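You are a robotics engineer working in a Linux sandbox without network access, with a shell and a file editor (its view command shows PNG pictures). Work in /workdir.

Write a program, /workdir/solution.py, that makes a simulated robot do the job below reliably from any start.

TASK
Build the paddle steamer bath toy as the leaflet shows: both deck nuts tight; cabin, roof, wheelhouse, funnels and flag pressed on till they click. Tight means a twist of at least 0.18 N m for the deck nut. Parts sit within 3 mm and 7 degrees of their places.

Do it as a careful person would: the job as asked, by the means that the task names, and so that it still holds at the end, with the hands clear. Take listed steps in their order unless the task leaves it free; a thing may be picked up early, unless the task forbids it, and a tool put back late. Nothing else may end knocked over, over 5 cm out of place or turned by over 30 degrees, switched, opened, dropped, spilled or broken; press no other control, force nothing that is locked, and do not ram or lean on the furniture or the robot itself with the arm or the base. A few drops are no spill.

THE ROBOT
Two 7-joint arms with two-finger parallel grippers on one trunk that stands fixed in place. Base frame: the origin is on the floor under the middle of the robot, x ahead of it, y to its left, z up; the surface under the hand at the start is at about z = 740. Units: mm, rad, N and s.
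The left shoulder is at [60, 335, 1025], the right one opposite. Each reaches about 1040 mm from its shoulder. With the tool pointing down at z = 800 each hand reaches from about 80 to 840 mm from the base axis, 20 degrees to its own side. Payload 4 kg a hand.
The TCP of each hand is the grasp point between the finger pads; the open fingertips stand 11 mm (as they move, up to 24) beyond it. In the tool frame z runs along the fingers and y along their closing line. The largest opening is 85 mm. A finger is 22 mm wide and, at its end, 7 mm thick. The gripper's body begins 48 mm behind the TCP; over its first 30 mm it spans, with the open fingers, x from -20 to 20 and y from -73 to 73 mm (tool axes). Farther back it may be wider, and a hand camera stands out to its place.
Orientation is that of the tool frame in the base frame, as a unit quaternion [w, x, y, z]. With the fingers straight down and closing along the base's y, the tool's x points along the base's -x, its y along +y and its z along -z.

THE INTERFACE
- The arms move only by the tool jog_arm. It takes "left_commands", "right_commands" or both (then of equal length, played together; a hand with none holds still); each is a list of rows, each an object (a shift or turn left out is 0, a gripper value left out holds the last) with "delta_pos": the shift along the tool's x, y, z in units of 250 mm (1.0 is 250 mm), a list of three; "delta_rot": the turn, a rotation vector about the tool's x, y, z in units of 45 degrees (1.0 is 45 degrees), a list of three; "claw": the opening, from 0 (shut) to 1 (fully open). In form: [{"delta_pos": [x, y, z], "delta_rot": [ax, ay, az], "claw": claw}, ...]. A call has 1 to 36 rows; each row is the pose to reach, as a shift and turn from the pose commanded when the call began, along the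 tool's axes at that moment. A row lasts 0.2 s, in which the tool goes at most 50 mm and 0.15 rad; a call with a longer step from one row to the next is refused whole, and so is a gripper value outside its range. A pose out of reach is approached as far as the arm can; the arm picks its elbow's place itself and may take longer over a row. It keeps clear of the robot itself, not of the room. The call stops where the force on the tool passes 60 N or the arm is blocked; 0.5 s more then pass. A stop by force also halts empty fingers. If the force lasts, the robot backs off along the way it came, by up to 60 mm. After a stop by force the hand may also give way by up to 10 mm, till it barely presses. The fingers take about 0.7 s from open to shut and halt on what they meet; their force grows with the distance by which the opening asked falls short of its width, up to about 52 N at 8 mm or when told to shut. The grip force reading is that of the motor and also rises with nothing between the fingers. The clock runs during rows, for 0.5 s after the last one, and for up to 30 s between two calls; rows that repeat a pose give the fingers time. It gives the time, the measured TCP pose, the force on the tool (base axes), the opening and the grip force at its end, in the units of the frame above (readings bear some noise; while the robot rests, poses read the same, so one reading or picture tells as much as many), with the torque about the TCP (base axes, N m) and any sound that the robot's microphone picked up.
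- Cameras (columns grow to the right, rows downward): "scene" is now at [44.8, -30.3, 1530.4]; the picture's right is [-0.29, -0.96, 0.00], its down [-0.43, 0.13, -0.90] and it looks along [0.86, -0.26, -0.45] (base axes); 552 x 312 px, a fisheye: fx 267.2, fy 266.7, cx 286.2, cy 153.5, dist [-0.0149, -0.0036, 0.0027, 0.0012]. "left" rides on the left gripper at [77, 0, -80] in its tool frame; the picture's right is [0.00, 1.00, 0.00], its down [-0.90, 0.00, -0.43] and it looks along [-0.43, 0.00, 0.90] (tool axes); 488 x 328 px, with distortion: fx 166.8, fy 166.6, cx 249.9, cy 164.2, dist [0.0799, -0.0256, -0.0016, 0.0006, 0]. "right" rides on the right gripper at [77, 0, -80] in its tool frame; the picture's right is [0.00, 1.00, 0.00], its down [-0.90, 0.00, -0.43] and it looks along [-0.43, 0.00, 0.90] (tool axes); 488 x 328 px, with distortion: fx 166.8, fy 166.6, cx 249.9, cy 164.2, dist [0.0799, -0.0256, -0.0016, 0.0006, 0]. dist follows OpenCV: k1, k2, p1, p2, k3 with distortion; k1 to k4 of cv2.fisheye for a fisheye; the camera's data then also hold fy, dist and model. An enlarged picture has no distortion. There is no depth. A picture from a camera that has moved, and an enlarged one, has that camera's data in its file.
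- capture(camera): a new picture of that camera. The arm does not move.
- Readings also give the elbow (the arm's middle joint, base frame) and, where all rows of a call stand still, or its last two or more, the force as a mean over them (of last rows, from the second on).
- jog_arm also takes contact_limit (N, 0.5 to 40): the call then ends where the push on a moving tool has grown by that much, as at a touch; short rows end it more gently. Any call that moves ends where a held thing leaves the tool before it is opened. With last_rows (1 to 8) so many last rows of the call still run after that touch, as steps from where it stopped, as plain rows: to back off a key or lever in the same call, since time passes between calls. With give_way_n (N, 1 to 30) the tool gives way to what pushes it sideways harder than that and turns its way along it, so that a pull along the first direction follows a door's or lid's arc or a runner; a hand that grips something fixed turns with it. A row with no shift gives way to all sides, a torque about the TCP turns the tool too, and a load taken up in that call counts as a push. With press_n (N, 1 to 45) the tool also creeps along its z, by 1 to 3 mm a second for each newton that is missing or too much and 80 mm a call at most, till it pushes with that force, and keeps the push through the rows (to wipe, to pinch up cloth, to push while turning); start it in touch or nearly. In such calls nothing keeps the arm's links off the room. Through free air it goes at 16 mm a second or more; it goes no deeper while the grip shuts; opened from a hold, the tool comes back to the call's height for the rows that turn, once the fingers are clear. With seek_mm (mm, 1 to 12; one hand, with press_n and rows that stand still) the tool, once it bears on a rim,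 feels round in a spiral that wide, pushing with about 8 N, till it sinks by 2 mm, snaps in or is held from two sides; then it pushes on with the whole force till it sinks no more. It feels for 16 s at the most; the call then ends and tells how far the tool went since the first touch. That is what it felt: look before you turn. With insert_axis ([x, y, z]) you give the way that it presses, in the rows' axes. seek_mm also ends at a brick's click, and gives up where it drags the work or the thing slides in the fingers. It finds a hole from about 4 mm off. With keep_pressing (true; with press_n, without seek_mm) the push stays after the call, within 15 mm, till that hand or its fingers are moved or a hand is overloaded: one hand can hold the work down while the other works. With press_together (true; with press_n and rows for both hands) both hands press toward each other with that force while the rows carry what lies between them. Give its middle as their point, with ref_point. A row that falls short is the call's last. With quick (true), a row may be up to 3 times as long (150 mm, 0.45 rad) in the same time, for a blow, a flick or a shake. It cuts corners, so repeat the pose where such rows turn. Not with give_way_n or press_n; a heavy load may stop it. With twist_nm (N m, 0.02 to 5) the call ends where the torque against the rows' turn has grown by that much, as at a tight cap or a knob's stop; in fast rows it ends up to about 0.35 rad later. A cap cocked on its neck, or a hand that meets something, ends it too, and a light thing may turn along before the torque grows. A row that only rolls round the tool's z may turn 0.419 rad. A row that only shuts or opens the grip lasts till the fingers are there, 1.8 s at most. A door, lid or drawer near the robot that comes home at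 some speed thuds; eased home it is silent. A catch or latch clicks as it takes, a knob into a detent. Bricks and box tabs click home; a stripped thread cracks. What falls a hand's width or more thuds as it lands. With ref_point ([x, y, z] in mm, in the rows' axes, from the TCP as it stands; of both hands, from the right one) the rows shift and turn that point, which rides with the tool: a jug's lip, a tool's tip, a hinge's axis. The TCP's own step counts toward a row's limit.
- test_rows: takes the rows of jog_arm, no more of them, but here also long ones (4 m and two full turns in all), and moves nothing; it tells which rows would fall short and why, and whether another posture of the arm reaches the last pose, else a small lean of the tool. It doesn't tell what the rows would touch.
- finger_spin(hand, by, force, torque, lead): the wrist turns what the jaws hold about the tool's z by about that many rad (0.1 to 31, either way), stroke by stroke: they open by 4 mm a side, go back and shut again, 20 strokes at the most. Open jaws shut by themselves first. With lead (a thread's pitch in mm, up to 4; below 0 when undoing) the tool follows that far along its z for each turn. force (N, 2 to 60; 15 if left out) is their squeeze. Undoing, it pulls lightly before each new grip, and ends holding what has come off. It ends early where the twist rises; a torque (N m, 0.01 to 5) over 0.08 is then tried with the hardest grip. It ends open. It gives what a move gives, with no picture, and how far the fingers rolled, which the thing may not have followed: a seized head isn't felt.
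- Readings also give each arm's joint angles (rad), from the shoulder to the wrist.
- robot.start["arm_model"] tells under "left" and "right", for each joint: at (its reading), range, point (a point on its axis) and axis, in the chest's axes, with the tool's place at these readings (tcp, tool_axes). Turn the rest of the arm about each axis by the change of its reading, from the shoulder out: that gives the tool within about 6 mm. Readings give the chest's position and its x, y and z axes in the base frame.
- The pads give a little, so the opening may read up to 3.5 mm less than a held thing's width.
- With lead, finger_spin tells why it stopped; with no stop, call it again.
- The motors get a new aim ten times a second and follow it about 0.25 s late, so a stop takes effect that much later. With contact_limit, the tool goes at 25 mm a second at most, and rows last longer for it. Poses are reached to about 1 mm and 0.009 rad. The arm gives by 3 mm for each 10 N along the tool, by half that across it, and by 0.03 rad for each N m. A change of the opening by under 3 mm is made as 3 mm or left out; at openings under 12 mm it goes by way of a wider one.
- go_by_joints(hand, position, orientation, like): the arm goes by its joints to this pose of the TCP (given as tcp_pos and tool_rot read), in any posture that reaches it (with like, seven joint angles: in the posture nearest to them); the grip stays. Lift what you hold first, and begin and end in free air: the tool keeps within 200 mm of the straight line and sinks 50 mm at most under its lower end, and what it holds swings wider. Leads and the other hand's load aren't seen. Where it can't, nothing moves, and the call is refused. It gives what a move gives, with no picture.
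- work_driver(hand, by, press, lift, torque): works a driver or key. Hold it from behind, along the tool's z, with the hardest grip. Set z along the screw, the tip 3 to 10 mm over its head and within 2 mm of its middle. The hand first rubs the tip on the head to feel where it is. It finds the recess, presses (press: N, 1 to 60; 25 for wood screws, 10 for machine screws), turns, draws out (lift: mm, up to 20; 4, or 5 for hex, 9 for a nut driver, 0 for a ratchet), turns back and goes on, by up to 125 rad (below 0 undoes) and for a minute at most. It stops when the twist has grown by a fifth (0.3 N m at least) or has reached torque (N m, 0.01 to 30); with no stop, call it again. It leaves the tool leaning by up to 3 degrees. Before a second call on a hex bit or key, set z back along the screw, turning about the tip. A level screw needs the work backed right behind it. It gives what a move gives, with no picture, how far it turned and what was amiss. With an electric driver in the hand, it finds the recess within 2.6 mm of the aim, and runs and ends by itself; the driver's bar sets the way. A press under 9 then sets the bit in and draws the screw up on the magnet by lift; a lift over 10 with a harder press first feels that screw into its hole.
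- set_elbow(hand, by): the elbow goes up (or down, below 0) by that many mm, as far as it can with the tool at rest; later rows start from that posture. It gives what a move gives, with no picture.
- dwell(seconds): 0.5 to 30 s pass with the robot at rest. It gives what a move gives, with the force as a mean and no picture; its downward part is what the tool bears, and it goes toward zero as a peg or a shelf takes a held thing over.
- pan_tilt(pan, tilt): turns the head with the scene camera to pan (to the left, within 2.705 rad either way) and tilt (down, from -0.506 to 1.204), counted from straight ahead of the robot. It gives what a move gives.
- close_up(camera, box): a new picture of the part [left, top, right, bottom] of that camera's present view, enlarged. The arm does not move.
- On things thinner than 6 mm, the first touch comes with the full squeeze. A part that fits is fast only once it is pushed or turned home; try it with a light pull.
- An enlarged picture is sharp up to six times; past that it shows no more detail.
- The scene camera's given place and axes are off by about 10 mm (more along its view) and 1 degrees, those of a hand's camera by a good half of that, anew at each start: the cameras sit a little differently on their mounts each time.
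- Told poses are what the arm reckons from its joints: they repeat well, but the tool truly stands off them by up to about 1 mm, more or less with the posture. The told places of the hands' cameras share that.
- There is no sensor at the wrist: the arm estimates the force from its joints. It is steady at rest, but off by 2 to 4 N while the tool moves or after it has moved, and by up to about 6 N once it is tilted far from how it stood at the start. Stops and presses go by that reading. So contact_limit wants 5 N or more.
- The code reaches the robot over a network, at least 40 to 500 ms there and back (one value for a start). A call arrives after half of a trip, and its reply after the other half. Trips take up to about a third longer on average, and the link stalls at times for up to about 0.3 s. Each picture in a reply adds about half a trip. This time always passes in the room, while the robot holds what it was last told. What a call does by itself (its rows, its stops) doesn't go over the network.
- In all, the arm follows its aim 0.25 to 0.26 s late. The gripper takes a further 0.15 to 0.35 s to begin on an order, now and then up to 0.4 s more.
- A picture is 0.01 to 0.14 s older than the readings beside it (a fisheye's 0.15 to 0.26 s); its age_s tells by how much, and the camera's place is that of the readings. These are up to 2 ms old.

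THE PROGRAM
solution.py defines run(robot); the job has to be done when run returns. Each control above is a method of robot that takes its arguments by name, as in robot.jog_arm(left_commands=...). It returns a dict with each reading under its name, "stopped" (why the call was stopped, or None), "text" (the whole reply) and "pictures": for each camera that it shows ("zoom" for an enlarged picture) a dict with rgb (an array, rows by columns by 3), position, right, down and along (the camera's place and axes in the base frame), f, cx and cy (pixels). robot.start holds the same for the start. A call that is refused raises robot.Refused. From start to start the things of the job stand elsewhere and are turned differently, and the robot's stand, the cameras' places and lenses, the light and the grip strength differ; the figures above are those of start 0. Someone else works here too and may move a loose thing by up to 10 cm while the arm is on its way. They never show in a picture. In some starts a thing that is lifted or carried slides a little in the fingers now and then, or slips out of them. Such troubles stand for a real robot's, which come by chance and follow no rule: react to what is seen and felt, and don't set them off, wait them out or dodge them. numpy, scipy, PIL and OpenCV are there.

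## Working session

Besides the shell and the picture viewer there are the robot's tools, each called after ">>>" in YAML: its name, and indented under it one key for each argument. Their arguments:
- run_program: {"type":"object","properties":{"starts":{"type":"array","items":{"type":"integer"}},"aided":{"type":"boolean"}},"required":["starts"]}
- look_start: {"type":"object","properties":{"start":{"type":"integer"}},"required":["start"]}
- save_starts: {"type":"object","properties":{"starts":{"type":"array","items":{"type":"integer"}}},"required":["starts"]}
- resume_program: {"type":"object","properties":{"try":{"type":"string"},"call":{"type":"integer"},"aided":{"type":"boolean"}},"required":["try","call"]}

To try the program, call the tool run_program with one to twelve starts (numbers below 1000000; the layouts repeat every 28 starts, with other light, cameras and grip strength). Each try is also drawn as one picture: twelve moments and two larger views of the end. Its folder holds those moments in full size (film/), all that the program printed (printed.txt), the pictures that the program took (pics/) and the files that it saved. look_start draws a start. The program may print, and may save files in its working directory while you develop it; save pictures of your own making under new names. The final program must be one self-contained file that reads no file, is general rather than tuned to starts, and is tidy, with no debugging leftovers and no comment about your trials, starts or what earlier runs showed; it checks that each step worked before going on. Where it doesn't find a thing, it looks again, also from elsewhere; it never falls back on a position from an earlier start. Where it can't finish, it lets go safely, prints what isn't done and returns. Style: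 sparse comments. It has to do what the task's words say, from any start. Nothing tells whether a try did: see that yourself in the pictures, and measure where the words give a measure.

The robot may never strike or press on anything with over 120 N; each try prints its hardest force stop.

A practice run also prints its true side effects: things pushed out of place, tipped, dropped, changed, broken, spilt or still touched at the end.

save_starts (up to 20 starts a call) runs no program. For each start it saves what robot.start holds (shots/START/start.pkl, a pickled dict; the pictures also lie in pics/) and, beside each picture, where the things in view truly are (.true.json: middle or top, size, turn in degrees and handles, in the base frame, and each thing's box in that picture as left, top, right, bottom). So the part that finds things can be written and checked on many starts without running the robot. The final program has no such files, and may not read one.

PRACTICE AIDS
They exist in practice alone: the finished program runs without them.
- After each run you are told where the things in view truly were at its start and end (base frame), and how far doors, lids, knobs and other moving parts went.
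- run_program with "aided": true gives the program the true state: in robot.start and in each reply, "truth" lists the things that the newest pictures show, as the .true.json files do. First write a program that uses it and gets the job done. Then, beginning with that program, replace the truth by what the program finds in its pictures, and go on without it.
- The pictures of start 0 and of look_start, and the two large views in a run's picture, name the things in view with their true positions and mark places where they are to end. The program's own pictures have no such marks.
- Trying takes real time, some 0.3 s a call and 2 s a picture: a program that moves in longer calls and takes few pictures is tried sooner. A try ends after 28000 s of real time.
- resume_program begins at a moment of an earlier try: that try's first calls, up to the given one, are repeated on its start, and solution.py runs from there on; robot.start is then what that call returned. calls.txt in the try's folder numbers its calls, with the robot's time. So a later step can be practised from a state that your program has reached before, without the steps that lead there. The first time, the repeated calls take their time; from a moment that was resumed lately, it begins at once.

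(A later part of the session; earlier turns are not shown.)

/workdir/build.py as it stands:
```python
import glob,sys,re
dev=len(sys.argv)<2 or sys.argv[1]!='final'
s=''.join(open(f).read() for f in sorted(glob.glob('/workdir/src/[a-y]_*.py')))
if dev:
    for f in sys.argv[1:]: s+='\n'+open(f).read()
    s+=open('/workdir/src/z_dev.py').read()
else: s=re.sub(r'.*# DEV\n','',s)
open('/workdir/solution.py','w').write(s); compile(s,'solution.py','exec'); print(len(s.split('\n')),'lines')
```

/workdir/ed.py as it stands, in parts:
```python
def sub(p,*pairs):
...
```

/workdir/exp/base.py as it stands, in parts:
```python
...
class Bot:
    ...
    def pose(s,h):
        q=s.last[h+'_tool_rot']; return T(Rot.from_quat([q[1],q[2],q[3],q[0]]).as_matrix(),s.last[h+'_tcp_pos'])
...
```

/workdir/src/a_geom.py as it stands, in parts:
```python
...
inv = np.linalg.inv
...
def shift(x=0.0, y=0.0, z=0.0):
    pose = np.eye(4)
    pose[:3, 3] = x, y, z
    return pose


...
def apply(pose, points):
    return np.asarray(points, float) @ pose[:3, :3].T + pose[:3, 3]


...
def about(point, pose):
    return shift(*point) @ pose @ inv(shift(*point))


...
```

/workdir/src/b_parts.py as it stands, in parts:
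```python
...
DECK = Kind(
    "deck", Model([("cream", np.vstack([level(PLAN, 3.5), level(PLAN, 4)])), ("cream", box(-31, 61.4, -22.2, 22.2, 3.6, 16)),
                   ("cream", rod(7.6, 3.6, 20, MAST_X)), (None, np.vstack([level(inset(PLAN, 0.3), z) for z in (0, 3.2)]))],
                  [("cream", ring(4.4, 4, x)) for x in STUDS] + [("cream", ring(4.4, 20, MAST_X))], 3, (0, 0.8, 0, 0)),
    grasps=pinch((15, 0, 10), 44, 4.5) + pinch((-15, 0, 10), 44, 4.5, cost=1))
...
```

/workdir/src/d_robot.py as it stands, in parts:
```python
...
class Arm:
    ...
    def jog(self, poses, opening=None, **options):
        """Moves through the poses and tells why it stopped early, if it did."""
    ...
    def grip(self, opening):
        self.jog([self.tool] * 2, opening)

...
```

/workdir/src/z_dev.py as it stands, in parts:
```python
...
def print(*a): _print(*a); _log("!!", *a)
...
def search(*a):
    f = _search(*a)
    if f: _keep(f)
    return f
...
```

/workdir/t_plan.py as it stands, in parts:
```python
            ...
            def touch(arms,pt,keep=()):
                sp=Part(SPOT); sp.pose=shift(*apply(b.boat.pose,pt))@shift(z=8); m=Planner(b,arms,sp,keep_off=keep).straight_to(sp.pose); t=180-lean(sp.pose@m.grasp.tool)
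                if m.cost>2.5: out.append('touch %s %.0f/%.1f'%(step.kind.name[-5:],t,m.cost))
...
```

View /workdir/runs/019_start39/film.png

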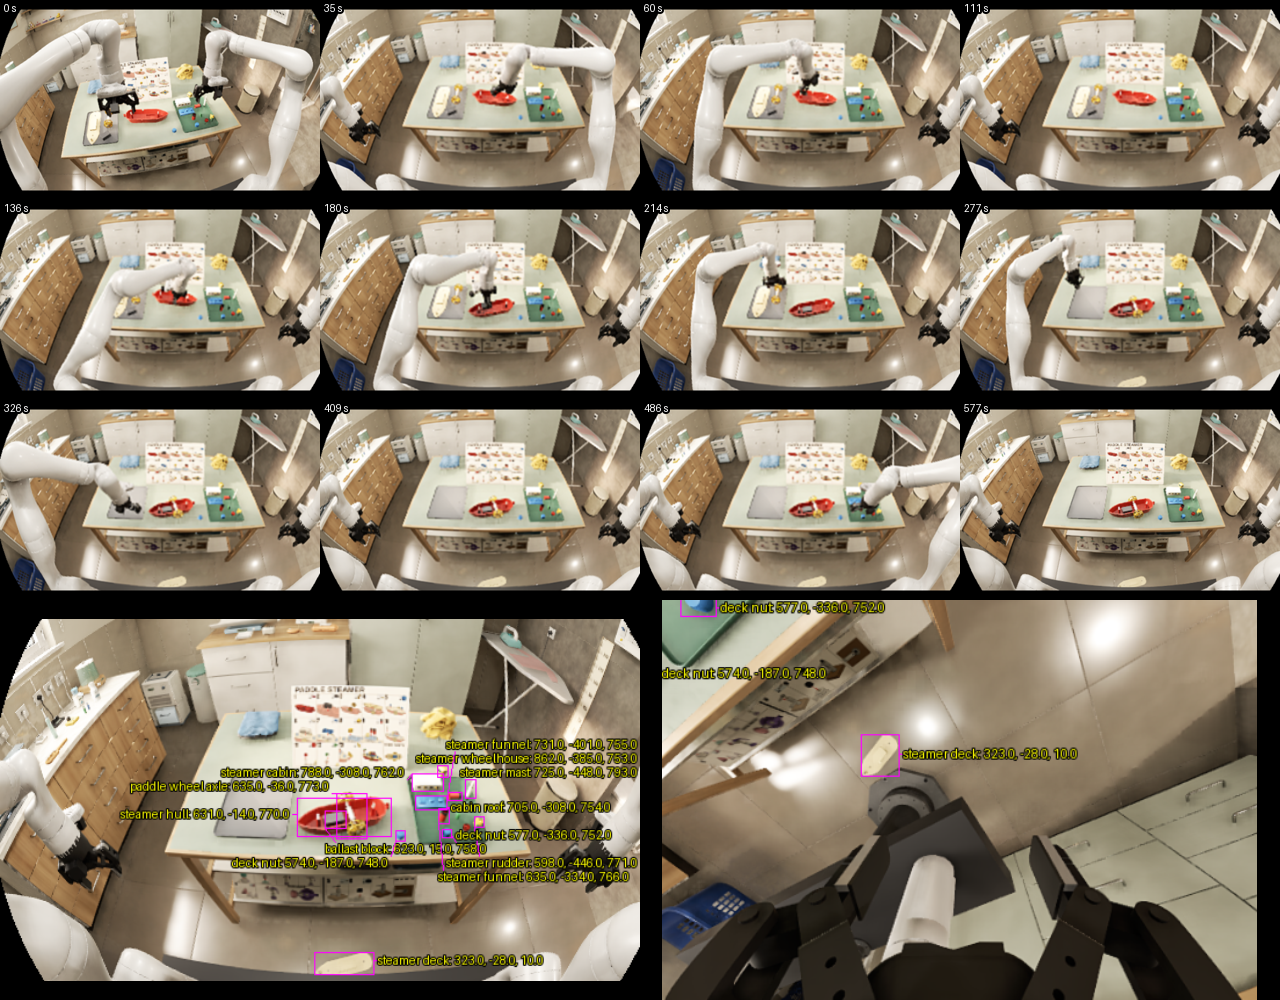

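```bash
cd /workdir && cat ed.py
python3 - <<'E'
from ed import sub
sub('d', '''        self.robot, self.state, self.heard = robot, dict(robot.start), ""
''','''        self.robot, self.state, self.clicked = robot, dict(robot.start), False
''','''        self.heard += reply["text"]
''','''        self.clicked |= bool(re.search("heard:.*(snap|click)", reply["text"]))
''','''    def grip(self, opening):
        self.jog([self.tool] * 2, opening)
''','''    def grip(self, opening):
        self.jog([self.tool] * 2, opening)
        return self.opening
''')
sub('a','import itertools\n','import itertools\nimport re\n')
sub('f','if part and part.seat is None and arm.opening > 2:','if part and part.seat is None and arm.grip(0) > 2:',
 'pace=35 if arm.part else 45','pace=22 if arm.part else 45')
sub('g','self.link.heard = ""','self.link.clicked = False',
 'step.fastening == "click" and "click" in self.link.heard','step.fastening == "click" and self.link.clicked',
 '''        arm.jog([about(pivot''','''        self.link.clicked = False
        arm.jog([about(pivot''',
 'part.fast = part.fast or "click" in self.link.heard','part.fast |= self.link.clicked',
 '''        arm = self.touch(self.arms, apply(inv(self''','''        self.link.clicked = False
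        arm = self.touch(self.arms, apply(inv(self''',
 '''            if "click" not in self.link.heard or part.fast:''','''            if not self.link.clicked:''',
 'part.fast = "click" in self.link.heard','part.fast |= self.link.clicked',
 'shift(*-100 * bench.boat.pose[:3, 1] * (part.kind is DECK))','shift(*bench.boat.pose[:3, :2] @ [-90, -105] * (part.kind is DECK))')
E
grep -n "heard" src/*.py; python3 build.py
```

```text
def sub(p,*pairs):
    import glob
    p=glob.glob('/workdir/src/'+p+'_*.py')[0] if len(p)==1 else p
    s=open(p).read()
    for a,b in zip(pairs[::2],pairs[1::2]):
        if isinstance(a,tuple):
            i=s.index(a[0]); j=s.index(a[1],i+1) if a[1] else len(s); s=s[:i]+b+s[j:]
        else:
            assert a in s,(p,a)
            s=s.replace(a,b)
    open(p,'w').write(s)
src/d_robot.py:27:        self.clicked |= bool(re.search("heard:.*(snap|click)", reply["text"]))
1839 lines
```

```bash
cd /workdir && cat src/c_vision.py
```

```text
# ---------------------------------------------------------------- measuring in pictures

def colour_map(rgb, name):
    """How well each pixel (0 to 1) suits a paint."""
    r, g, b = np.moveaxis(rgb, -1, 0)
    top = np.maximum(np.maximum(r, g), b)
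    scale = top + 20
    spread = (top - np.minimum(np.minimum(r, g), b)) / scale
    if name == "red":
        return ramp((r - np.maximum(g, b)) / scale, 0.10, 0.26) * ramp((g - b) / (np.abs(r - b) + 1), 0.45, 0.3)
    if name == "blue":
        return ramp((b - r) / scale, 0.12, 0.3) * ramp((b - g) / scale, 0.0, 0.08)
    if name == "yellow":
        return ramp((np.minimum(r, g) - b) / scale, 0.2, 0.34) * ramp((r - g) / scale, -0.05, 0.0)
    if name == "green":
        lead = g - np.maximum(r, b)
        return ramp(lead / np.sqrt(scale), 2.9, 4.0)
    if name == "tray":
        return ramp((g - r) / scale, 0.09, 0.17) * ramp((g - b) / scale, 0.0, 0.06)
    if name == "cream":
        return ramp((r - b) / scale, 0.035, 0.075) * ramp((r - g) / scale, -0.015, 0.008) * ramp((r - g) / scale, 0.22, 0.14) * ramp(top, 70, 120)
    if name == "white":
        tinge = (g - (r + b) / 2) / scale
        return (ramp(spread, 0.18, 0.08) * ramp(tinge, 0.045, 0.02) * ramp(top, 80, 140)
                + ramp(spread, 0.24, 0.16) * ramp(tinge, 0.13, 0.08) * ramp(top, 40, 80)) / 2
    if name == "grey":
        return ramp(spread, 0.2, 0.1) * ramp((g - (r + b) / 2) / scale, 0.06, 0.02) * ramp(top, 250, 170)
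    return ramp(spread, 0.3, 0.15) * ramp(top, 130, 80)


class View:
    """An undistorted picture and the pose of its camera."""

    def __init__(self, picture, mount=np.eye(4), gains=1.0):
        axes = Rotation.from_matrix(np.c_[picture["right"], picture["down"], picture["along"]])
        self.told = twist(np.r_[picture["position"], axes.as_rotvec()])
        self.pose = self.told @ mount
        self.f = picture["f"]
        self.middle = np.array([picture["cx"], picture["cy"]])
        self.rgb = cv2.GaussianBlur((picture["rgb"] * gains).astype(np.float32), (0, 0), 0.7)
        self.lab = cv2.cvtColor(np.minimum(self.rgb / 255, 1), cv2.COLOR_RGB2Lab)
        self.size = np.array(self.rgb.shape[1::-1])
        self.blockers = []
        self._maps = {}

    def colour(self, name):
        if name not in self._maps:
            self._maps[name] = colour_map(self.rgb, name).astype(np.float32)
        return self._maps[name]

    def local(self, points):
        return (points - self.pose[:3, 3]) @ self.pose[:3, :3]

    def project(self, points):
        p = self.local(points)
        return p[..., :2] / np.maximum(p[..., 2:], 1.0) * self.f + self.middle

    def on_level(self, pixels, z):
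        flat = (np.asarray(pixels, float) - self.middle) / self.f
        rays = flat @ self.pose[:3, :2].T + self.pose[:3, 2]
        return self.pose[:3, 3] + rays * (z - self.pose[2, 3]) / np.minimum(rays[..., 2:], -1e-3)

    def edges(self, model, pose, most=1500):
        """A model's edge samples: their indices, whether they are outlines, their points and their normals in the picture."""
        eye = apply(inv(pose), self.pose[:3, 3])
        i, outline = model.edges_seen(eye, most)
        across = np.cross(model.tangents[i], unit(eye - model.points[i]))
        outward = np.where(model.is_mark[i, None], model.n2[i], model.n1[i] + model.n2[i])
        across *= np.sign(np.sum(across * outward, 1, keepdims=True) + 1e-9)
        points = model.cores[i] + model.fillets[i] * unit(np.where(outline[:, None], across, outward))
        normals = unit((across @ pose[:3, :3].T @ self.pose[:3, :3])[:, :2])
        keep = norm(across, axis=1) > 0.3
        return i[keep], outline[keep], points[keep], normals[keep]

    def covered(self, things):
        mask = np.zeros(self.rgb.shape[:2], np.uint8)
        for model, pose in [*self.blockers, *things]:
            for _, corners in model.solids:
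                corners = apply(pose, corners)
                if self.local(corners)[:, 2].min() > 10:
                    cv2.fillConvexPoly(mask, cv2.convexHull(self.project(corners).round().astype(np.int32)), 1)
        return cv2.dilate(mask, np.ones((3, 3)))

    def shows(self, points, others=(), border=4):
        pixels = self.project(points)
        seen = ((pixels > border) & (pixels < self.size - 1 - border)).all(1)
        for model, pose in [*self.blockers, *others]:
            back = inv(pose)
            eye, p = apply(back, self.pose[:3, 3]), apply(back, points)
            near = seen & (norm(np.cross(model.centre - eye, unit(p - eye)), axis=1) < model.radius + 1)
            if near.any():
                seen[near] = ~model.hides(p[near], eye + 30 * unit(p[near] - eye), 0.6)
        return seen


def sample(image, pixels):
    pixels = pixels.astype(np.float32)
    return cv2.remap(image, pixels[..., 0], pixels[..., 1], cv2.INTER_LINEAR, borderMode=cv2.BORDER_REPLICATE)


class Edges:
    """For each model edge that a view should show, the picture's edge within reach (mm) of it."""

    def __init__(self, view, model, pose, reach, others=()):
        self.view = view
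        index, outline, points, normals = view.edges(model, pose)
        seen = view.shows(apply(pose, points), others)
        index, self.outline, self.points, self.normals = index[seen], outline[seen], points[seen], normals[seen]
        self.count, self.share = seen.sum(), seen.sum() / max(len(seen), 1)
        sight = unit(apply(inv(pose), view.pose[:3, 3]) - self.points)
        self.lengths = model.lengths[index] * norm(np.cross(sight, model.tangents[index]), axis=1)
        self.tolerance = 0.35 + 0.6 * model.fillets[index, 0] * ~self.outline
        if self.count:
            self.mm = np.median(view.local(apply(pose, self.points))[:, 2]) / view.f
            self._search(view.project(apply(pose, self.points)), model.colours[index], max(reach / self.mm, 2.0))

    def _search(self, pixels, colours, reach):
        step = max(1.0, reach / 24)
        n = int(np.ceil(reach / step)) + 3
        offsets = np.arange(-n, n + 1) * step
        lines = pixels[:, None] + offsets[None, :, None] * self.normals[:, None]
        along = (self.normals[:, ::-1] * [1, -1])[:, None]
        lab = sum(sample(self.view.lab, lines + k * along) for k in (-1.5, 0, 1.5)) / 3
        paint = np.zeros(lines.shape[:2], np.float32)
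        for name in set(colours):
            paint[colours == name] = sample(self.view.colour(name), lines[colours == name])
        slope = norm(lab[:, 2:] - lab[:, :-2], axis=2)
        before, here, after = slope[:, 1:-3], slope[:, 2:-2], slope[:, 3:-1]
        inside, outside = (paint[:, :-6] + paint[:, 1:-5]) / 2, (paint[:, 5:-1] + paint[:, 6:]) / 2
        suits = np.where(self.outline[:, None], 0.2 + 0.3 * inside + 0.5 * np.maximum(inside - outside, -0.2),
                         0.1 + 0.3 * np.minimum(inside, outside))
        strength = here ** 2 / (here ** 2 + 25) * (0.7 + 0.3 * ramp(here, 5, 40)) * suits * ((here >= before) & (here > after))
        offsets = offsets[3:-3]
        best = (np.arange(len(pixels)), np.argmax(strength * np.exp(-0.7 * (offsets / reach) ** 2), axis=1))
        fine = 0.5 * (after - before)[best] / np.maximum((2 * here - before - after)[best], 1e-6)
        self.pixels = pixels + self.normals * (offsets[best[1]] + step * np.clip(fine, -0.5, 0.5))[:, None]
        self.weights, self.paint, self.contrast = strength[best], inside[best], (inside - outside)[best][self.outline]

    def errors(self, pose, swell):
        """Misfits in pixels, and how they grow as the points move."""
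        p = self.view.local(apply(pose, self.points))
        flat = p[:, :2] / p[:, 2:]
        misfit = np.sum((flat * self.view.f + self.view.middle - self.pixels) * self.normals, 1)
        gradient = np.c_[self.normals, -np.sum(flat * self.normals, 1)] * self.view.f / p[:, 2:]
        return misfit + self.outline * swell, gradient @ self.view.pose[:3, :3].T


class Fit:
    """A pose fitted to views. slack: how far (mm, degrees) it may leave the guess, along and about the axes of pivot."""

    def __init__(self, model, guess, views, slack, reach=6.0, others=(), pivot=None):
        pivot = shift(*apply(guess, model.centre)) if pivot is None else pivot
        self.task = model, views, slack, reach, others, pivot
        start = inv(pivot) @ guess
        # The seventh unknown is how far glare has swollen the outline.
        slack = np.r_[slack[:3], np.radians(slack[3:]), 0.4]
        change = np.zeros(7)
        self.pose, self.score, self.share, self.evidence, self.contrast = guess, 0.0, 0.0, 0.0, 0.0
        self.change = change  # DEV
        for span in np.r_[reach, np.geomspace(reach, 0.8, 2 + int(np.log2(reach)))]:
            found = [e for e in (Edges(v, model, self.pose, span, others) for v in views) if e.count]
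            if not found:
                return
            for soft in (0.5, 0.3, 0.2, 0.15):
                normal, pull = np.diag(slack ** -2.0), change * slack ** -2.0
                for edges in found:
                    misfit, gradient = edges.errors(self.pose, change[6])
                    gradient = gradient @ pivot[:3, :3]
                    arms = apply(twist(change) @ start, edges.points) - change[:3]
                    jacobian = np.c_[gradient, np.cross(arms, gradient), edges.outline]
                    scale = max(soft * span / edges.mm, 0.6)
                    weights = edges.weights / (1 + (misfit / scale / 1.5) ** 2) ** 2 / scale ** 2 * min(1, 100 / edges.count)
                    normal += jacobian.T @ (jacobian * weights[:, None])
                    pull += jacobian.T @ (misfit * weights)
                change = change - np.linalg.solve(normal, pull)
                self.pose = pivot @ twist(change) @ start
        agree = [(np.abs(e.errors(self.pose, change[6])[0]) < np.maximum(1.0, e.tolerance / e.mm)) * ramp(e.weights, 0.02, 0.12)
                 * (0.3 + 0.7 * e.paint) for e in found]
        self.share = max(e.share for e in found)
        lengths = np.concatenate([e.lengths for e in found])
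        self.score = np.average(np.concatenate(agree), weights=lengths)
        self.evidence = (self.score - 0.35) * lengths.sum()
        self.contrast = np.concatenate([[0]] + [e.contrast for e in found]).mean()
        self.change = change * [1, 1, 1, 57.3, 57.3, 57.3, 1]  # DEV

    def improved(self, nudges, enough=0.8):
        """Starts afresh from nudged poses (in the pivot's axes) for as long as that fits clearly better."""
        model, views, slack, reach, others, pivot = self.task
        if self.score >= enough:
            return self
        best = max((Fit(model, pivot @ nudge @ inv(pivot) @ self.pose, views, slack, reach, others, pivot) for nudge in nudges),
                   key=lambda fit: fit.merit)
        return best.improved(nudges, enough) if best.merit > self.merit + 0.03 else self

    @property
    def merit(self):
        return self.score * (0.6 + 0.4 * self.share) * ramp(self.share, 0, 0.15)


def stitch(pictures, f):
    """One picture from enlarged ones that a camera took without moving."""
    low = np.min([[-p["cx"] / p["f"], -p["cy"] / p["f"]] for p in pictures], 0)
    high = np.max([(np.array(p["rgb"].shape[1::-1]) - [p["cx"], p["cy"]]) / p["f"] for p in pictures], 0)
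    size = tuple(((high - low) * f).astype(int))
    total = np.zeros((*size[::-1], 4), np.float32)
    for p in pictures:
        k = f / p["f"]
        rows, columns = (np.minimum(np.arange(n), np.arange(n)[::-1]) for n in p["rgb"].shape[:2])
        warp = np.c_[k * np.eye(2), -low * f - k * np.array([p["cx"], p["cy"]])]
        rgb = cv2.warpAffine(p["rgb"], warp, size, flags=cv2.INTER_CUBIC).astype(np.float32)
        weight = cv2.warpAffine(np.minimum.outer(rows, columns).astype(np.float32), warp, size)[..., None]
        both = (weight[..., 0] > 2) & (total[..., 3] > 2)
        if both.any():
            rgb *= np.median(total[both, :3] / total[both, 3:] / (rgb[both] + 0.5), 0)
        total += np.dstack([rgb * weight, weight])
    return dict(pictures[0], rgb=total[..., :3] / (total[..., 3:] + 1e-6), f=f, cx=-low[0] * f, cy=-low[1] * f)


class Window:
    """A shrunk patch of a view, in which a model's edges are slid about to find where they match."""

    def __init__(self, view, hidden, pixel, shrink, slide, radius):
        self.view, self.pixel, self.shrink, self.slide = view, pixel, shrink, int(slide / shrink) + 1
        self.half = self.slide + int(1.5 * radius / shrink) + 3
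        lab = self._cut(view.lab)
        self.slopes = [cv2.Sobel(lab, -1, 1, 0) / 4, cv2.Sobel(lab, -1, 0, 1) / 4]
        self.open = self._cut((hidden == 0).astype(np.float32))
        self.paint = functools.cache(lambda colour: self._cut(view.colour(colour)))
        self.response = functools.cache(self._response)

    def _cut(self, image):
        side = 2 * self.half + 1
        whole = int(round(side * self.shrink))
        patch = cv2.warpAffine(image, np.c_[np.eye(2), (whole - 1) / 2 - self.pixel], (whole, whole))
        return cv2.resize(patch, (side, side), interpolation=cv2.INTER_AREA)

    def _response(self, colour, outline, sector):
        c, s = np.cos(sector * np.pi / 8), np.sin(sector * np.pi / 8)
        across = np.sum((c * self.slopes[0] + s * self.slopes[1]) ** 2, 2)
        total = np.sum(self.slopes[0] ** 2 + self.slopes[1] ** 2, 2)
        inside, outside = (np.roll(self.paint(colour), (round(k * s), round(k * c)), (0, 1)) for k in (1.9, -1.9))
        suits = 0.1 + 0.4 * inside + 0.5 * np.maximum(inside - outside, -0.2) if outline else 0.4 * np.minimum(inside, outside)
        response = (across ** 2 / (total + 25) / (total + 0.1) * suits).astype(np.float32)
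        response = 0.8 * cv2.dilate(response, np.ones((3, 3))) + 0.2 * response
        return np.dstack([response * self.open, (1 if outline else 0.4) * self.open])

    def match(self, model, pose):
        """The best score for the pose when it is slid about, and the pose there."""
        i, outline, points, normals = self.view.edges(model, pose, 120)
        pixels = self.view.project(apply(pose, points))
        side = 2 * self.slide + 1
        corners = np.clip(((pixels - self.pixel) / self.shrink).round().astype(int) + self.half - self.slide,
                          0, 2 * (self.half - self.slide))
        sectors = np.round(np.arctan2(normals[:, 1], normals[:, 0]) * 8 / np.pi).astype(int) % 16
        sums = sum(self.response(colour, edge, sector)[v:v + side, u:u + side]
                   for colour, edge, sector, (u, v) in zip(model.colours[i], outline, sectors, corners))
        most = np.sum(np.where(outline, 1, 0.4))
        _, score, _, place = cv2.minMaxLoc(sums[..., 0] / np.maximum(0.7 * sums[..., 1] + 0.3 * most, 0.7 * most))
        centre = apply(pose, model.centre)
        moved = self.view.on_level(self.view.project(centre) + (np.array(place) - self.slide) * self.shrink, centre[2])
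        return score, shift(*moved - centre) @ pose


def search(view, kind, region, floor, others=(), hints=()):
    """The best fit for a thing that rests with its middle in region (x0, x1, y0, y1), or None."""
    model = kind.model
    grain = np.clip(model.radius / 22, 0.9, 4.0)
    poses = kind.resting_poses(np.clip(np.degrees(3 * grain / model.radius), 4, 10))
    hidden = view.covered(others)
    height = floor(np.zeros(3)) + min(rest[2] @ np.r_[model.centre, 1] for rest in poses)
    raster = np.stack(np.meshgrid(*map(np.arange, view.size)), -1)
    painted = cv2.morphologyEx(((view.colour(kind.paint) > 0.7) & (hidden == 0)).astype(np.uint8), cv2.MORPH_OPEN, np.ones((2, 2)))
    painted[painted > 0] = within(view.on_level(raster[painted > 0], height), region, model.radius)
    count, labels = cv2.connectedComponents(cv2.morphologyEx(painted, cv2.MORPH_CLOSE, np.ones((5, 5))))
    sizes = np.sort(np.ptp(model.solids[0][1], axis=0))
    matches = []
    for label in 1 + np.argsort(-np.bincount(labels.ravel())[1:])[:8]:
        pixels = raster[labels == label]
        mm = view.local(view.on_level(pixels.mean(0), height))[2] / view.f
        if len(pixels) * mm ** 2 < 0.15 * sizes[1] * sizes[2]:
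            continue
        radius = model.radius / mm
        slide = np.minimum(np.abs(np.ptp(pixels, axis=0) / 2 - 0.6 * radius) + 0.6 * radius, 400)
        steps = np.ceil(slide / max(0.1 * view.f, 0.9 * radius)).astype(int)
        for cell in np.ndindex(*steps):
            pixel = (pixels.min(0) + pixels.max(0)) / 2 + slide * ((2 * np.array(cell) + 1) / steps - 1)
            window = Window(view, hidden, pixel, grain / mm, np.max(slide / steps), radius)
            for rest in poses:
                x, y, _ = view.on_level(pixel, floor(np.zeros(3)) + rest[2] @ np.r_[model.centre, 1])
                matches.append(window.match(model, shift(x, y, floor(np.array([x, y, 0]))) @ rest))
    chosen = {True: [], False: []}
    for score, pose in sorted((m for m in matches if m[0] > 0.2), key=lambda m: -m[0]):
        centre, rivals = apply(pose, model.centre), chosen[bool(kind.rests_as_usual(pose))]
        if len(rivals) == 7 or not within(centre, region):
            continue
        new = all(norm(centre - apply(p, model.centre)) > 0.4 * model.radius or turn_between(kind.nearest(pose, p), p) > 25 for p in rivals)
        if new and all(other.clearance(at, apply(pose, model.cloud), 0) > -9 for other, at in others):
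            rivals.append(pose)
    fits = [Fit(model, pose, [view], (10, 10, 1, 2, 2, 10), 2.5 * grain, others) for pose in [*hints, *chosen[True], *chosen[False]]]

    def belief(fit):
        pixels = view.project(apply(fit.pose, view.edges(model, fit.pose, 200)[2]))
        return fit.merit ** 2 * (1.5 - sample(hidden.astype(np.float32), pixels[None]).mean()) * (0.6 + fit.contrast)

    def sight(fit):
        return view.on_level(view.project(apply(fit.pose, model.centre)), height)

    def detail(fit):
        return fit.evidence * (1.25 if kind.rests_as_usual(fit.pose) else 1)

    if not fits:
        return None
    # Belief tells where the thing is. The pose there that explains most edges tells how it rests.
    nudges = [shift(*offset) for offset in ring(3 * grain, 0, sides=6)]
    fits += [fit.improved(nudges) for fit in sorted(fits, key=belief)[-3:]]
    place = sight(max(fits, key=belief))
    return max((fit for fit in fits if norm(sight(fit) - place) < 0.6 * model.radius), key=detail)


def within(points, region, margin=0.0):
    x, y = points[..., 0], points[..., 1]
    return (x > region[0] - margin) & (x < region[1] + margin) & (y > region[2] - margin) & (y < region[3] + margin)
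```

>>> run_program:
  starts: [64,65,66,67,68]

```text
start 64: the program ran to its end; ended at 1796 s after 684 calls; force stops 0; side effects: none; picture: runs/020_start64/film.png
truly, at the start (base frame, mm): steamer hull middle [674.0, -4.0, 770.0], turned 168.0 degrees; ballast block middle [568.0, 174.0, 753.0], turned -63.0 degrees; paddle wheel axle middle [745.0, 217.0, 771.0], turned 164.0 degrees; steamer deck middle [684.0, 382.0, 754.0], turned 0.0 degrees; steamer mast middle [721.0, -398.0, 793.0], turned -91.0 degrees; lookout basket middle [592.0, -343.0, 751.0], turned 72.0 degrees; steamer rudder middle [675.0, -399.0, 749.0], turned 135.0 degrees; deck nut middle [589.0, -135.0, 748.0], turned -26.0 degrees; deck nut middle [581.0, -210.0, 752.0], turned 112.0 degrees; steamer cabin middle [880.0, -299.0, 758.0], turned -81.0 degrees; cabin roof middle [704.0, -258.0, 754.0], turned -91.0 degrees; steamer wheelhouse middle [783.0, -285.0, 757.0], turned 108.0 degrees; steamer funnel middle [645.0, -240.0, 755.0], turned 14.0 degrees; steamer funnel middle [712.0, -343.0, 755.0], turned -110.0 degrees; mast flag middle [673.0, -344.0, 748.0], turned 81.0 degrees; green toy tray middle [683.0, -310.0, 760.0], turned -91.0 degrees
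truly, at the end (base frame, mm): steamer hull middle [647.0, 23.0, 770.0], turned -94.0 degrees; ballast block middle [649.0, 53.0, 758.0], turned 86.0 degrees; paddle wheel axle middle [646.0, 1.0, 773.0], turned -94.0 degrees; steamer deck middle [648.0, 30.0, 792.0], turned -94.0 degrees; steamer mast middle [655.0, 142.0, 836.0], turned -3.0 degrees; lookout basket middle [655.0, 141.0, 854.0], turned -5.0 degrees; steamer rudder middle [684.0, -389.0, 749.0], turned 135.0 degrees; deck nut middle [641.0, -71.0, 795.0], turned -149.0 degrees; deck nut middle [652.0, 103.0, 795.0], turned 48.0 degrees; steamer cabin middle [647.0, 15.0, 805.0], turned -94.0 degrees; cabin roof middle [647.0, 15.0, 828.0], turned -94.0 degrees; steamer wheelhouse middle [649.0, 48.0, 841.0], turned -94.0 degrees; steamer funnel middle [644.0, -19.0, 850.0], turned -169.0 degrees; steamer funnel middle [646.0, 13.0, 850.0], turned 176.0 degrees; mast flag middle [696.0, -281.0, 748.0], turned 82.0 degrees
Trying again: the fingers missed the flag
Trying again: the fingers missed the flag
Trying again: the fingers missed the flag
Trying again: the fingers missed the flag
Trying again: the fingers missed the flag
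Trying again: the fingers missed the flag
Stopped: the fingers missed the flag. Not done: flag, rudder.

start 65: the program ran to its end; ended at 1768 s after 772 calls; force stops 0; side effects: none; picture: runs/020_start65/film.png
truly, at the start (base frame, mm): steamer hull middle [694.0, -88.0, 770.0], turned 172.0 degrees; ballast block middle [612.0, 232.0, 757.0], turned 101.0 degrees; paddle wheel axle middle [694.0, 192.0, 771.0], turned -176.0 degrees; steamer deck middle [681.0, 330.0, 754.0], turned 3.0 degrees; steamer mast middle [725.0, -448.0, 793.0], turned -90.0 degrees; lookout basket middle [566.0, -409.0, 751.0], turned -168.0 degrees; steamer rudder middle [598.0, -446.0, 771.0], turned 0.0 degrees; deck nut middle [595.0, -296.0, 752.0], turned 88.0 degrees; deck nut middle [669.0, -440.0, 752.0], turned 164.0 degrees; steamer cabin middle [883.0, -317.0, 758.0], turned 97.0 degrees; cabin roof middle [705.0, -308.0, 754.0], turned -90.0 degrees; steamer wheelhouse middle [804.0, -395.0, 757.0], turned -123.0 degrees; steamer funnel middle [703.0, -214.0, 751.0], turned -114.0 degrees; steamer funnel middle [733.0, -400.0, 755.0], turned 118.0 degrees; mast flag middle [653.0, -321.0, 748.0], turned -100.0 degrees; green toy tray middle [685.0, -360.0, 760.0], turned -90.0 degrees
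truly, at the end (base frame, mm): steamer hull middle [599.0, -29.0, 770.0], turned -89.0 degrees; ballast block middle [599.0, 2.0, 758.0], turned 91.0 degrees; paddle wheel axle middle [600.0, -51.0, 773.0], turned -90.0 degrees; steamer deck middle [600.0, -21.0, 792.0], turned -89.0 degrees; steamer mast middle [598.0, 92.0, 836.0], turned 69.0 degrees; lookout basket middle [599.0, 92.0, 854.0], turned -107.0 degrees; steamer rudder middle [600.0, -448.0, 771.0], turned 1.0 degrees; deck nut middle [599.0, 51.0, 795.0], turned -164.0 degrees; deck nut middle [600.0, -123.0, 795.0], turned 133.0 degrees; steamer cabin middle [600.0, -36.0, 805.0], turned 91.0 degrees; cabin roof middle [600.0, -36.0, 828.0], turned -89.0 degrees; steamer wheelhouse middle [600.0, -3.0, 841.0], turned -89.0 degrees; steamer funnel middle [601.0, -70.0, 850.0], turned -164.0 degrees; steamer funnel middle [600.0, -38.0, 850.0], turned 151.0 degrees; mast flag middle [656.0, -342.0, 748.0], turned -103.0 degrees
Trying again: the fingers missed the flag
Trying again: the fingers missed the flag
Trying again: the fingers missed the flag
Trying again: no plan for the flag holds
Trying again: no plan for the flag holds
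Trying again: no plan for the flag holds
Stopped: no plan for the flag holds. Not done: flag, rudder.

start 66: the program ran to its end; ended at 1482 s after 694 calls; force stops 0; side effects: none; picture: runs/020_start66/film.png
truly, at the start (base frame, mm): steamer hull middle [702.0, -10.0, 770.0], turned -92.0 degrees; ballast block middle [572.0, 209.0, 757.0], turned 89.0 degrees; paddle wheel axle middle [731.0, 236.0, 773.0], turned -85.0 degrees; steamer deck middle [676.0, 343.0, 754.0], turned 5.0 degrees; steamer mast middle [725.0, -448.0, 793.0], turned -90.0 degrees; lookout basket middle [591.0, -313.0, 751.0], turned 180.0 degrees; steamer rudder middle [596.0, -378.0, 749.0], turned -117.0 degrees; deck nut middle [665.0, -453.0, 752.0], turned -133.0 degrees; deck nut middle [576.0, -259.0, 752.0], turned -108.0 degrees; steamer cabin middle [788.0, -308.0, 762.0], turned -90.0 degrees; cabin roof middle [705.0, -308.0, 754.0], turned -90.0 degrees; steamer wheelhouse middle [781.0, -395.0, 757.0], turned 147.0 degrees; steamer funnel middle [640.0, -206.0, 751.0], turned 146.0 degrees; steamer funnel middle [635.0, -334.0, 766.0], turned -90.0 degrees; mast flag middle [650.0, -390.0, 755.0], turned 0.0 degrees; green toy tray middle [685.0, -360.0, 760.0], turned -90.0 degrees
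truly, at the end (base frame, mm): steamer hull middle [599.0, -6.0, 770.0], turned -107.0 degrees; ballast block middle [608.0, 23.0, 758.0], turned 73.0 degrees; paddle wheel axle middle [593.0, -27.0, 773.0], turned -107.0 degrees; steamer deck middle [602.0, 1.0, 792.0], turned -107.0 degrees; steamer mast middle [635.0, 109.0, 836.0], turned 24.0 degrees; lookout basket middle [635.0, 109.0, 854.0], turned -14.0 degrees; steamer rudder middle [556.0, -152.0, 771.0], turned -108.0 degrees; deck nut middle [572.0, -96.0, 795.0], turned -162.0 degrees; deck nut middle [622.0, 71.0, 795.0], turned -90.0 degrees; steamer cabin middle [598.0, -13.0, 805.0], turned -107.0 degrees; cabin roof middle [598.0, -13.0, 828.0], turned -107.0 degrees; steamer wheelhouse middle [608.0, 18.0, 841.0], turned -107.0 degrees; steamer funnel middle [597.0, -15.0, 850.0], turned 178.0 degrees; steamer funnel middle [588.0, -46.0, 850.0], turned -125.0 degrees; mast flag middle [632.0, 99.0, 880.0], turned -107.0 degrees
The steamer is built.

start 67: the program ran to its end; ended at 1591 s after 614 calls; force stops 0; side effects: none; picture: runs/020_start67/film.png
truly, at the start (base frame, mm): steamer hull middle [715.0, -34.0, 770.0], turned 79.0 degrees; ballast block middle [612.0, 237.0, 757.0], turned -59.0 degrees; paddle wheel axle middle [747.0, 216.0, 773.0], turned -91.0 degrees; steamer deck middle [703.0, 329.0, 754.0], turned -1.0 degrees; steamer mast middle [725.0, -448.0, 793.0], turned -90.0 degrees; lookout basket middle [595.0, -410.0, 751.0], turned 11.0 degrees; steamer rudder middle [598.0, -446.0, 771.0], turned 0.0 degrees; deck nut middle [574.0, -187.0, 748.0], turned -78.0 degrees; deck nut middle [577.0, -336.0, 752.0], turned -90.0 degrees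; steamer cabin middle [788.0, -308.0, 762.0], turned -90.0 degrees; cabin roof middle [705.0, -308.0, 754.0], turned -90.0 degrees; steamer wheelhouse middle [862.0, -385.0, 753.0], turned 117.0 degrees; steamer funnel middle [731.0, -401.0, 755.0], turned 4.0 degrees; steamer funnel middle [635.0, -334.0, 766.0], turned -90.0 degrees; mast flag middle [650.0, -390.0, 755.0], turned 0.0 degrees; grey toy tray middle [703.0, 277.0, 745.0], turned -91.0 degrees
truly, at the end (base frame, mm): steamer hull middle [631.0, -13.0, 770.0], turned -79.0 degrees; ballast block middle [625.0, 17.0, 758.0], turned 101.0 degrees; paddle wheel axle middle [635.0, -35.0, 773.0], turned -79.0 degrees; steamer deck middle [631.0, -5.0, 792.0], turned -79.0 degrees; steamer mast middle [728.0, -448.0, 793.0], turned -90.0 degrees; steamer rudder middle [601.0, -445.0, 771.0], turned 0.0 degrees; deck nut middle [617.0, 66.0, 795.0], turned -126.0 degrees; deck nut middle [649.0, -105.0, 795.0], turned 24.0 degrees; steamer cabin middle [633.0, -20.0, 805.0], turned -79.0 degrees; cabin roof middle [633.0, -20.0, 828.0], turned -79.0 degrees; steamer wheelhouse middle [627.0, 13.0, 841.0], turned 101.0 degrees; steamer funnel middle [737.0, -395.0, 755.0], turned 5.0 degrees; steamer funnel middle [634.0, -22.0, 850.0], turned -99.0 degrees; mast flag middle [653.0, -390.0, 755.0], turned 0.0 degrees
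Trying again: go_by_joints was refused: it found no way there; nothing moved
Trying again: go_by_joints was refused: it found no way there; nothing moved
Trying again: go_by_joints was refused: it found no way there; nothing moved
Trying again: go_by_joints was refused: it found no way there; nothing moved
Trying again: go_by_joints was refused: it found no way there; nothing moved
Trying again: go_by_joints was refused: it found no way there; nothing moved
Stopped: go_by_joints was refused: it found no way there; nothing moved. Not done: funnel, mast, lookout basket, flag, rudder.

start 68: the program ran to its end; ended at 1640 s after 704 calls; force stops 0; side effects: none; picture: runs/020_start68/film.png
truly, at the start (base frame, mm): steamer hull middle [686.0, 28.0, 770.0], turned -169.0 degrees; ballast block middle [587.0, 217.0, 753.0], turned 107.0 degrees; paddle wheel axle middle [690.0, 354.0, 773.0], turned 78.0 degrees; steamer deck middle [678.0, 448.0, 754.0], turned -7.0 degrees; steamer mast middle [725.0, -348.0, 793.0], turned -90.0 degrees; lookout basket middle [577.0, -294.0, 751.0], turned -90.0 degrees; steamer rudder middle [598.0, -346.0, 771.0], turned 0.0 degrees; deck nut middle [584.0, -124.0, 748.0], turned 72.0 degrees; deck nut middle [580.0, -212.0, 752.0], turned -60.0 degrees; steamer cabin middle [788.0, -208.0, 762.0], turned -90.0 degrees; cabin roof middle [705.0, -208.0, 754.0], turned -90.0 degrees; steamer wheelhouse middle [915.0, -261.0, 753.0], turned -74.0 degrees; steamer funnel middle [740.0, -125.0, 751.0], turned -96.0 degrees; steamer funnel middle [690.0, -303.0, 755.0], turned -168.0 degrees; mast flag middle [682.0, -110.0, 744.0], turned -27.0 degrees; green toy tray middle [685.0, -260.0, 760.0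], turned -90.0 degrees
truly, at the end (base frame, mm): steamer hull middle [614.0, 55.0, 770.0], turned -122.0 degrees; ballast block middle [630.0, 81.0, 758.0], turned -122.0 degrees; paddle wheel axle middle [603.0, 35.0, 773.0], turned 58.0 degrees; steamer deck middle [619.0, 61.0, 792.0], turned -122.0 degrees; steamer mast middle [658.0, -334.0, 750.0], turned 81.0 degrees; lookout basket middle [577.0, -295.0, 751.0], turned -90.0 degrees; steamer rudder middle [598.0, -347.0, 771.0], turned 1.0 degrees; deck nut middle [656.0, 123.0, 795.0], turned 173.0 degrees; deck nut middle [564.0, -25.0, 795.0], turned 177.0 degrees; steamer cabin middle [611.0, 48.0, 805.0], turned -122.0 degrees; cabin roof middle [611.0, 48.0, 828.0], turned -122.0 degrees; steamer wheelhouse middle [628.0, 76.0, 841.0], turned -122.0 degrees; steamer funnel middle [593.0, 19.0, 850.0], turned -166.0 degrees; steamer funnel middle [610.0, 47.0, 850.0], turned 178.0 degrees; mast flag middle [682.0, -110.0, 744.0], turned -27.0 degrees
Trying again: the mast doesn't line up
Trying again: go_by_joints was refused: it found no way there; nothing moved
Trying again: go_by_joints was refused: it found no way there; nothing moved
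Trying again: go_by_joints was refused: it found no way there; nothing moved
Trying again: go_by_joints was refused: it found no way there; nothing moved
Trying again: go_by_joints was refused: it found no way there; nothing moved
Stopped: go_by_joints was refused: it found no way there; nothing moved. Not done: mast, lookout basket, flag, rudder.
```

```bash
cd /workdir; grep -E "ACTION|RESULT|LEFT|PRESSED|SOUGHT|heard" runs/020_start66/log.txt | cut -c1-130 | tail -52
```

```text
#196 ACTION screw_down deck nut 602.8
#201 RESULT deck nut 0.83 1.00 <-1.1 0.3 7.6 r 0.3 -0.3 -0.0>
#205 RESULT deck nut 0.73 0.76 <-0.5 0.4 0.4 r -0.1 -0.7 0.0>
#205 ACTION bring cabin 821.2
#243 LEFT cabin 0.22
  c309 jog r press_n=20 597.1 -15.1 817.4 F -2 -4 20 o 52.1 53 heard: snap
#243 PRESSED cabin -0.78
#247 RESULT cabin 0.78 1.00 <-0.5 -0.1 0.2 r 0.3 0.1 -0.0>
#247 ACTION bring cabin roof 896.7
#275 LEFT cabin roof 0.69
#275 PRESSED cabin roof 0.59
#279 RESULT cabin roof 0.86 1.00 <-0.6 0.3 0.5 r -0.1 -0.3 -0.2>
#279 ACTION press_home cabin roof 945.7
  c363 jog l press_n=45 597.6 -14.6 861.5 F -2 0 46 o 0.0 43 heard: snap
#284 RESULT cabin roof 0.80 1.00 <0.0 -0.4 0.1 r 1.2 -0.3 0.2>
#284 ACTION bring wheelhouse 980.7
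#301 LEFT wheelhouse 1.03
#301 PRESSED wheelhouse 0.83
#305 RESULT wheelhouse 0.77 1.00 <0.5 0.3 1.1 r 0.1 0.3 0.0>
#305 ACTION press_home wheelhouse 1029.9
  c410 jog r press_n=32 606.8 16.4 878.8 F -4 -2 34 o 0.0 44 heard: snap
#310 RESULT wheelhouse 0.83 1.00 <0.9 0.0 -0.2 r 0.1 0.4 0.0>
#310 ACTION bring funnel 1052.4
#339 LEFT funnel 2.65
#343 RESULT funnel 0.65 1.00 <-0.3 0.2 2.8 r -0.2 -0.2 0.0>
#343 ACTION press_home funnel 1100.5
  c464 jog r press_n=20 596.7 -16.7 896.8 F -3 -4 21 o 0.0 44 heard: snap
#352 RESULT funnel 0.81 0.87 <-0.1 0.3 0.5 r -0.4 0.2 -0.0>
#352 ACTION bring funnel 1130.7
#383 LEFT funnel 1.22
#383 PRESSED funnel 1.02
#387 RESULT funnel 0.79 0.87 <0.2 0.4 1.8 r -0.3 -0.2 0.0>
#387 ACTION press_home funnel 1189.3
  c521 jog r press_n=32 587.9 -46.5 896.4 F -5 -4 34 o 0.0 44 heard: snap
#392 RESULT funnel 0.77 0.88 <-0.1 0.2 1.1 r -0.2 -0.3 0.0>
#392 ACTION bring mast 1210.3
#416 LEFT mast -2.30
#420 RESULT mast 0.87 0.84 <-0.3 0.1 -2.6 r 0.1 0.2 0.0>
#420 ACTION bring lookout basket 1261.1
#441 LEFT lookout basket -1.40
#445 RESULT lookout basket 1.00 0.90 <0.0 0.3 -2.1 r -0.7 -0.1 0.0>
#445 ACTION bring flag 1313.3
#474 LEFT flag 0.60
  c628 jog r press_n=20 633.1 105.2 897.6 F -2 -3 22 o 11.9 54 heard: snap
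#474 PRESSED flag -0.40
#478 RESULT flag 0.66 1.00 <-0.5 0.0 -2.4 r 0.1 -0.3 -0.2>
#478 ACTION bring rudder 1369.0
#505 LEFT rudder -1.76
#509 RESULT rudder 0.92 0.82 <0.0 -0.7 -0.3 h -78.3 4.0 -91.8>
#509 ACTION right rudder 1436.0
#513 RESULT rudder 1.00 0.61 <0.1 -0.8 -1.1 h -77.3 4.4 -86.3>
#517 RESULT rudder 1.00 0.62 <0.4 0.4 -2.1 r 0.2 3.5 -0.9>
```

View /workdir/runs/020_start66/film.png

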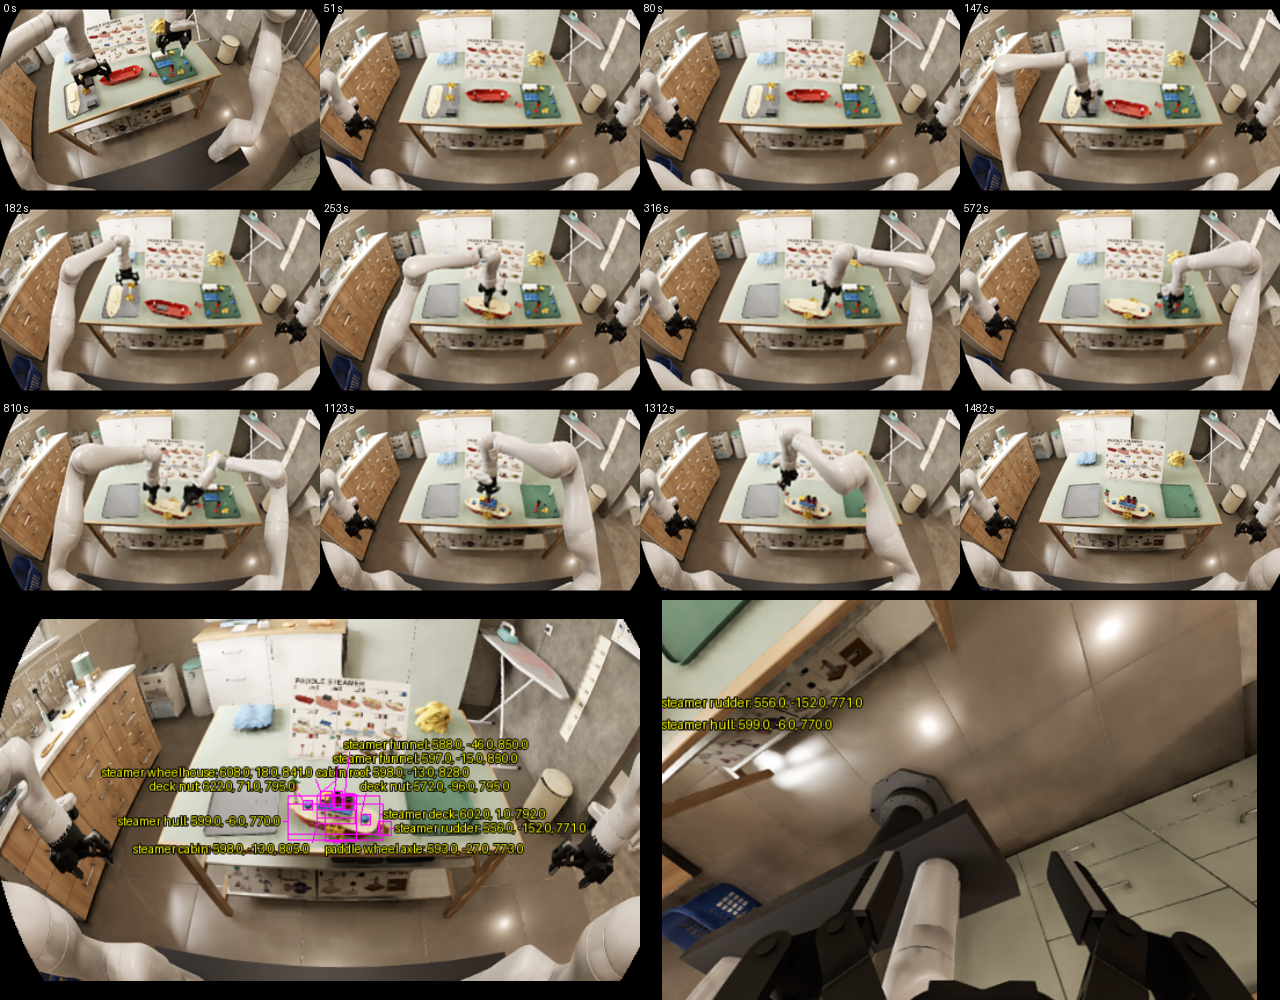

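```bash
cd /workdir && cat > zs.py <<'E'
import sys,glob,re
for d in sorted(glob.glob('runs/'+sys.argv[1]+'*')):
    out=[];z=None;dz=0;n=0
    for l in open(d+'/log.txt'):
        w=l.split()
        if len(w)<2: continue
        if w[1]=='sight': z=float(re.search(r'<\S+ \S+ (\S+)',l).group(1))-740; dz=0; n=0
        if w[1]=='boat': dz+=float(re.search(r'\[\S+ \S+ (\S+)',l).group(1))
        if w[1]=='error': n+=1
        if w[1]=='LEFT': out.append('%s %.1f%+.1f L%s n%d'%(w[-2][:4],z,dz,w[-1],n))
        if w[1]=='SOUGHT': out.append('S'+w[-1])
    print(d[-8:],' | '.join(out))
E
python3 zs.py 020
```

```text
_start64 bloc 0.0+0.4 L-1.04 n5 | axle 0.7-0.1 L0.38 n5 | deck 0.2+0.0 L0.91 n7 | nut 1.1+0.8 L6.54 n3 | nut 1.9+0.3 L7.18 n3 | cabi 1.8-0.5 L1.71 n3 | roof 1.9-0.2 L0.69 n2 | whee 1.8+0.1 L4.89 n5 | funn 1.9-0.6 L1.73 n3 | funn 2.2-0.5 L0.83 n3 | mast 3.3-0.4 L-1.85 n6 | bask 3.0-0.5 L-2.69 n2
_start65 bloc -0.1+0.7 L-0.46 n5 | axle 0.9-0.2 L0.04 n5 | deck 0.0+0.0 L1.19 n4 | nut 2.5+0.1 L10.56 n2 | nut 2.0+0.7 L10.91 n4 | cabi 0.0+1.8 L1.23 n5 | roof 2.9-0.8 L0.59 n4 | whee 1.8-0.4 L6.69 n5 | S1.99 | funn -0.4-0.1 L3.74 n2 | funn 3.2-1.3 L1.73 n7 | mast 3.3+0.0 L-1.79 n2 | bask 3.0-0.2 L-1.25 n5
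_start66 bloc 0.2+0.3 L-0.81 n2 | axle 0.5-0.1 L0.37 n4 | deck 0.3+0.0 L0.83 n6 | nut 2.0+0.0 L6.64 n4 | nut 1.5+0.8 L10.01 n4 | cabi 2.3-0.3 L0.22 n3 | roof 1.2-0.3 L0.69 n5 | whee 1.1+0.1 L1.03 n3 | funn 2.2+0.0 L2.65 n6 | funn 1.5+0.3 L1.22 n7 | mast 3.6-0.1 L-2.30 n5 | bask 2.5-0.8 L-1.40 n4 | flag 2.5-1.9 L0.60 n7 | rudd 1.8+1.1 L-1.76 n5
_start67 bloc 0.2+0.7 L-0.73 n5 | axle 0.8-0.0 L0.59 n5 | deck 0.4+0.0 L0.73 n6 | nut 2.4+0.1 L9.30 n5 | nut 1.0+0.5 L10.21 n5 | cabi 3.0-0.8 L1.10 n5 | roof 1.4+0.3 L0.81 n3 | whee 1.9-0.4 L1.21 n4 | funn 2.8-0.6 L1.06 n5
_start68 bloc 0.1+0.5 L-0.42 n5 | axle 0.6+0.1 L0.84 n4 | deck 0.3+0.0 L1.03 n2 | nut 1.4+0.5 L6.36 n2 | nut 1.1+0.3 L6.88 n5 | cabi 1.5-0.0 L1.12 n3 | roof 2.2-0.9 L1.40 n5 | whee 1.9-0.6 L1.05 n4 | funn 1.8-0.6 L2.14 n6 | funn 1.3+0.1 L1.97 n3
```

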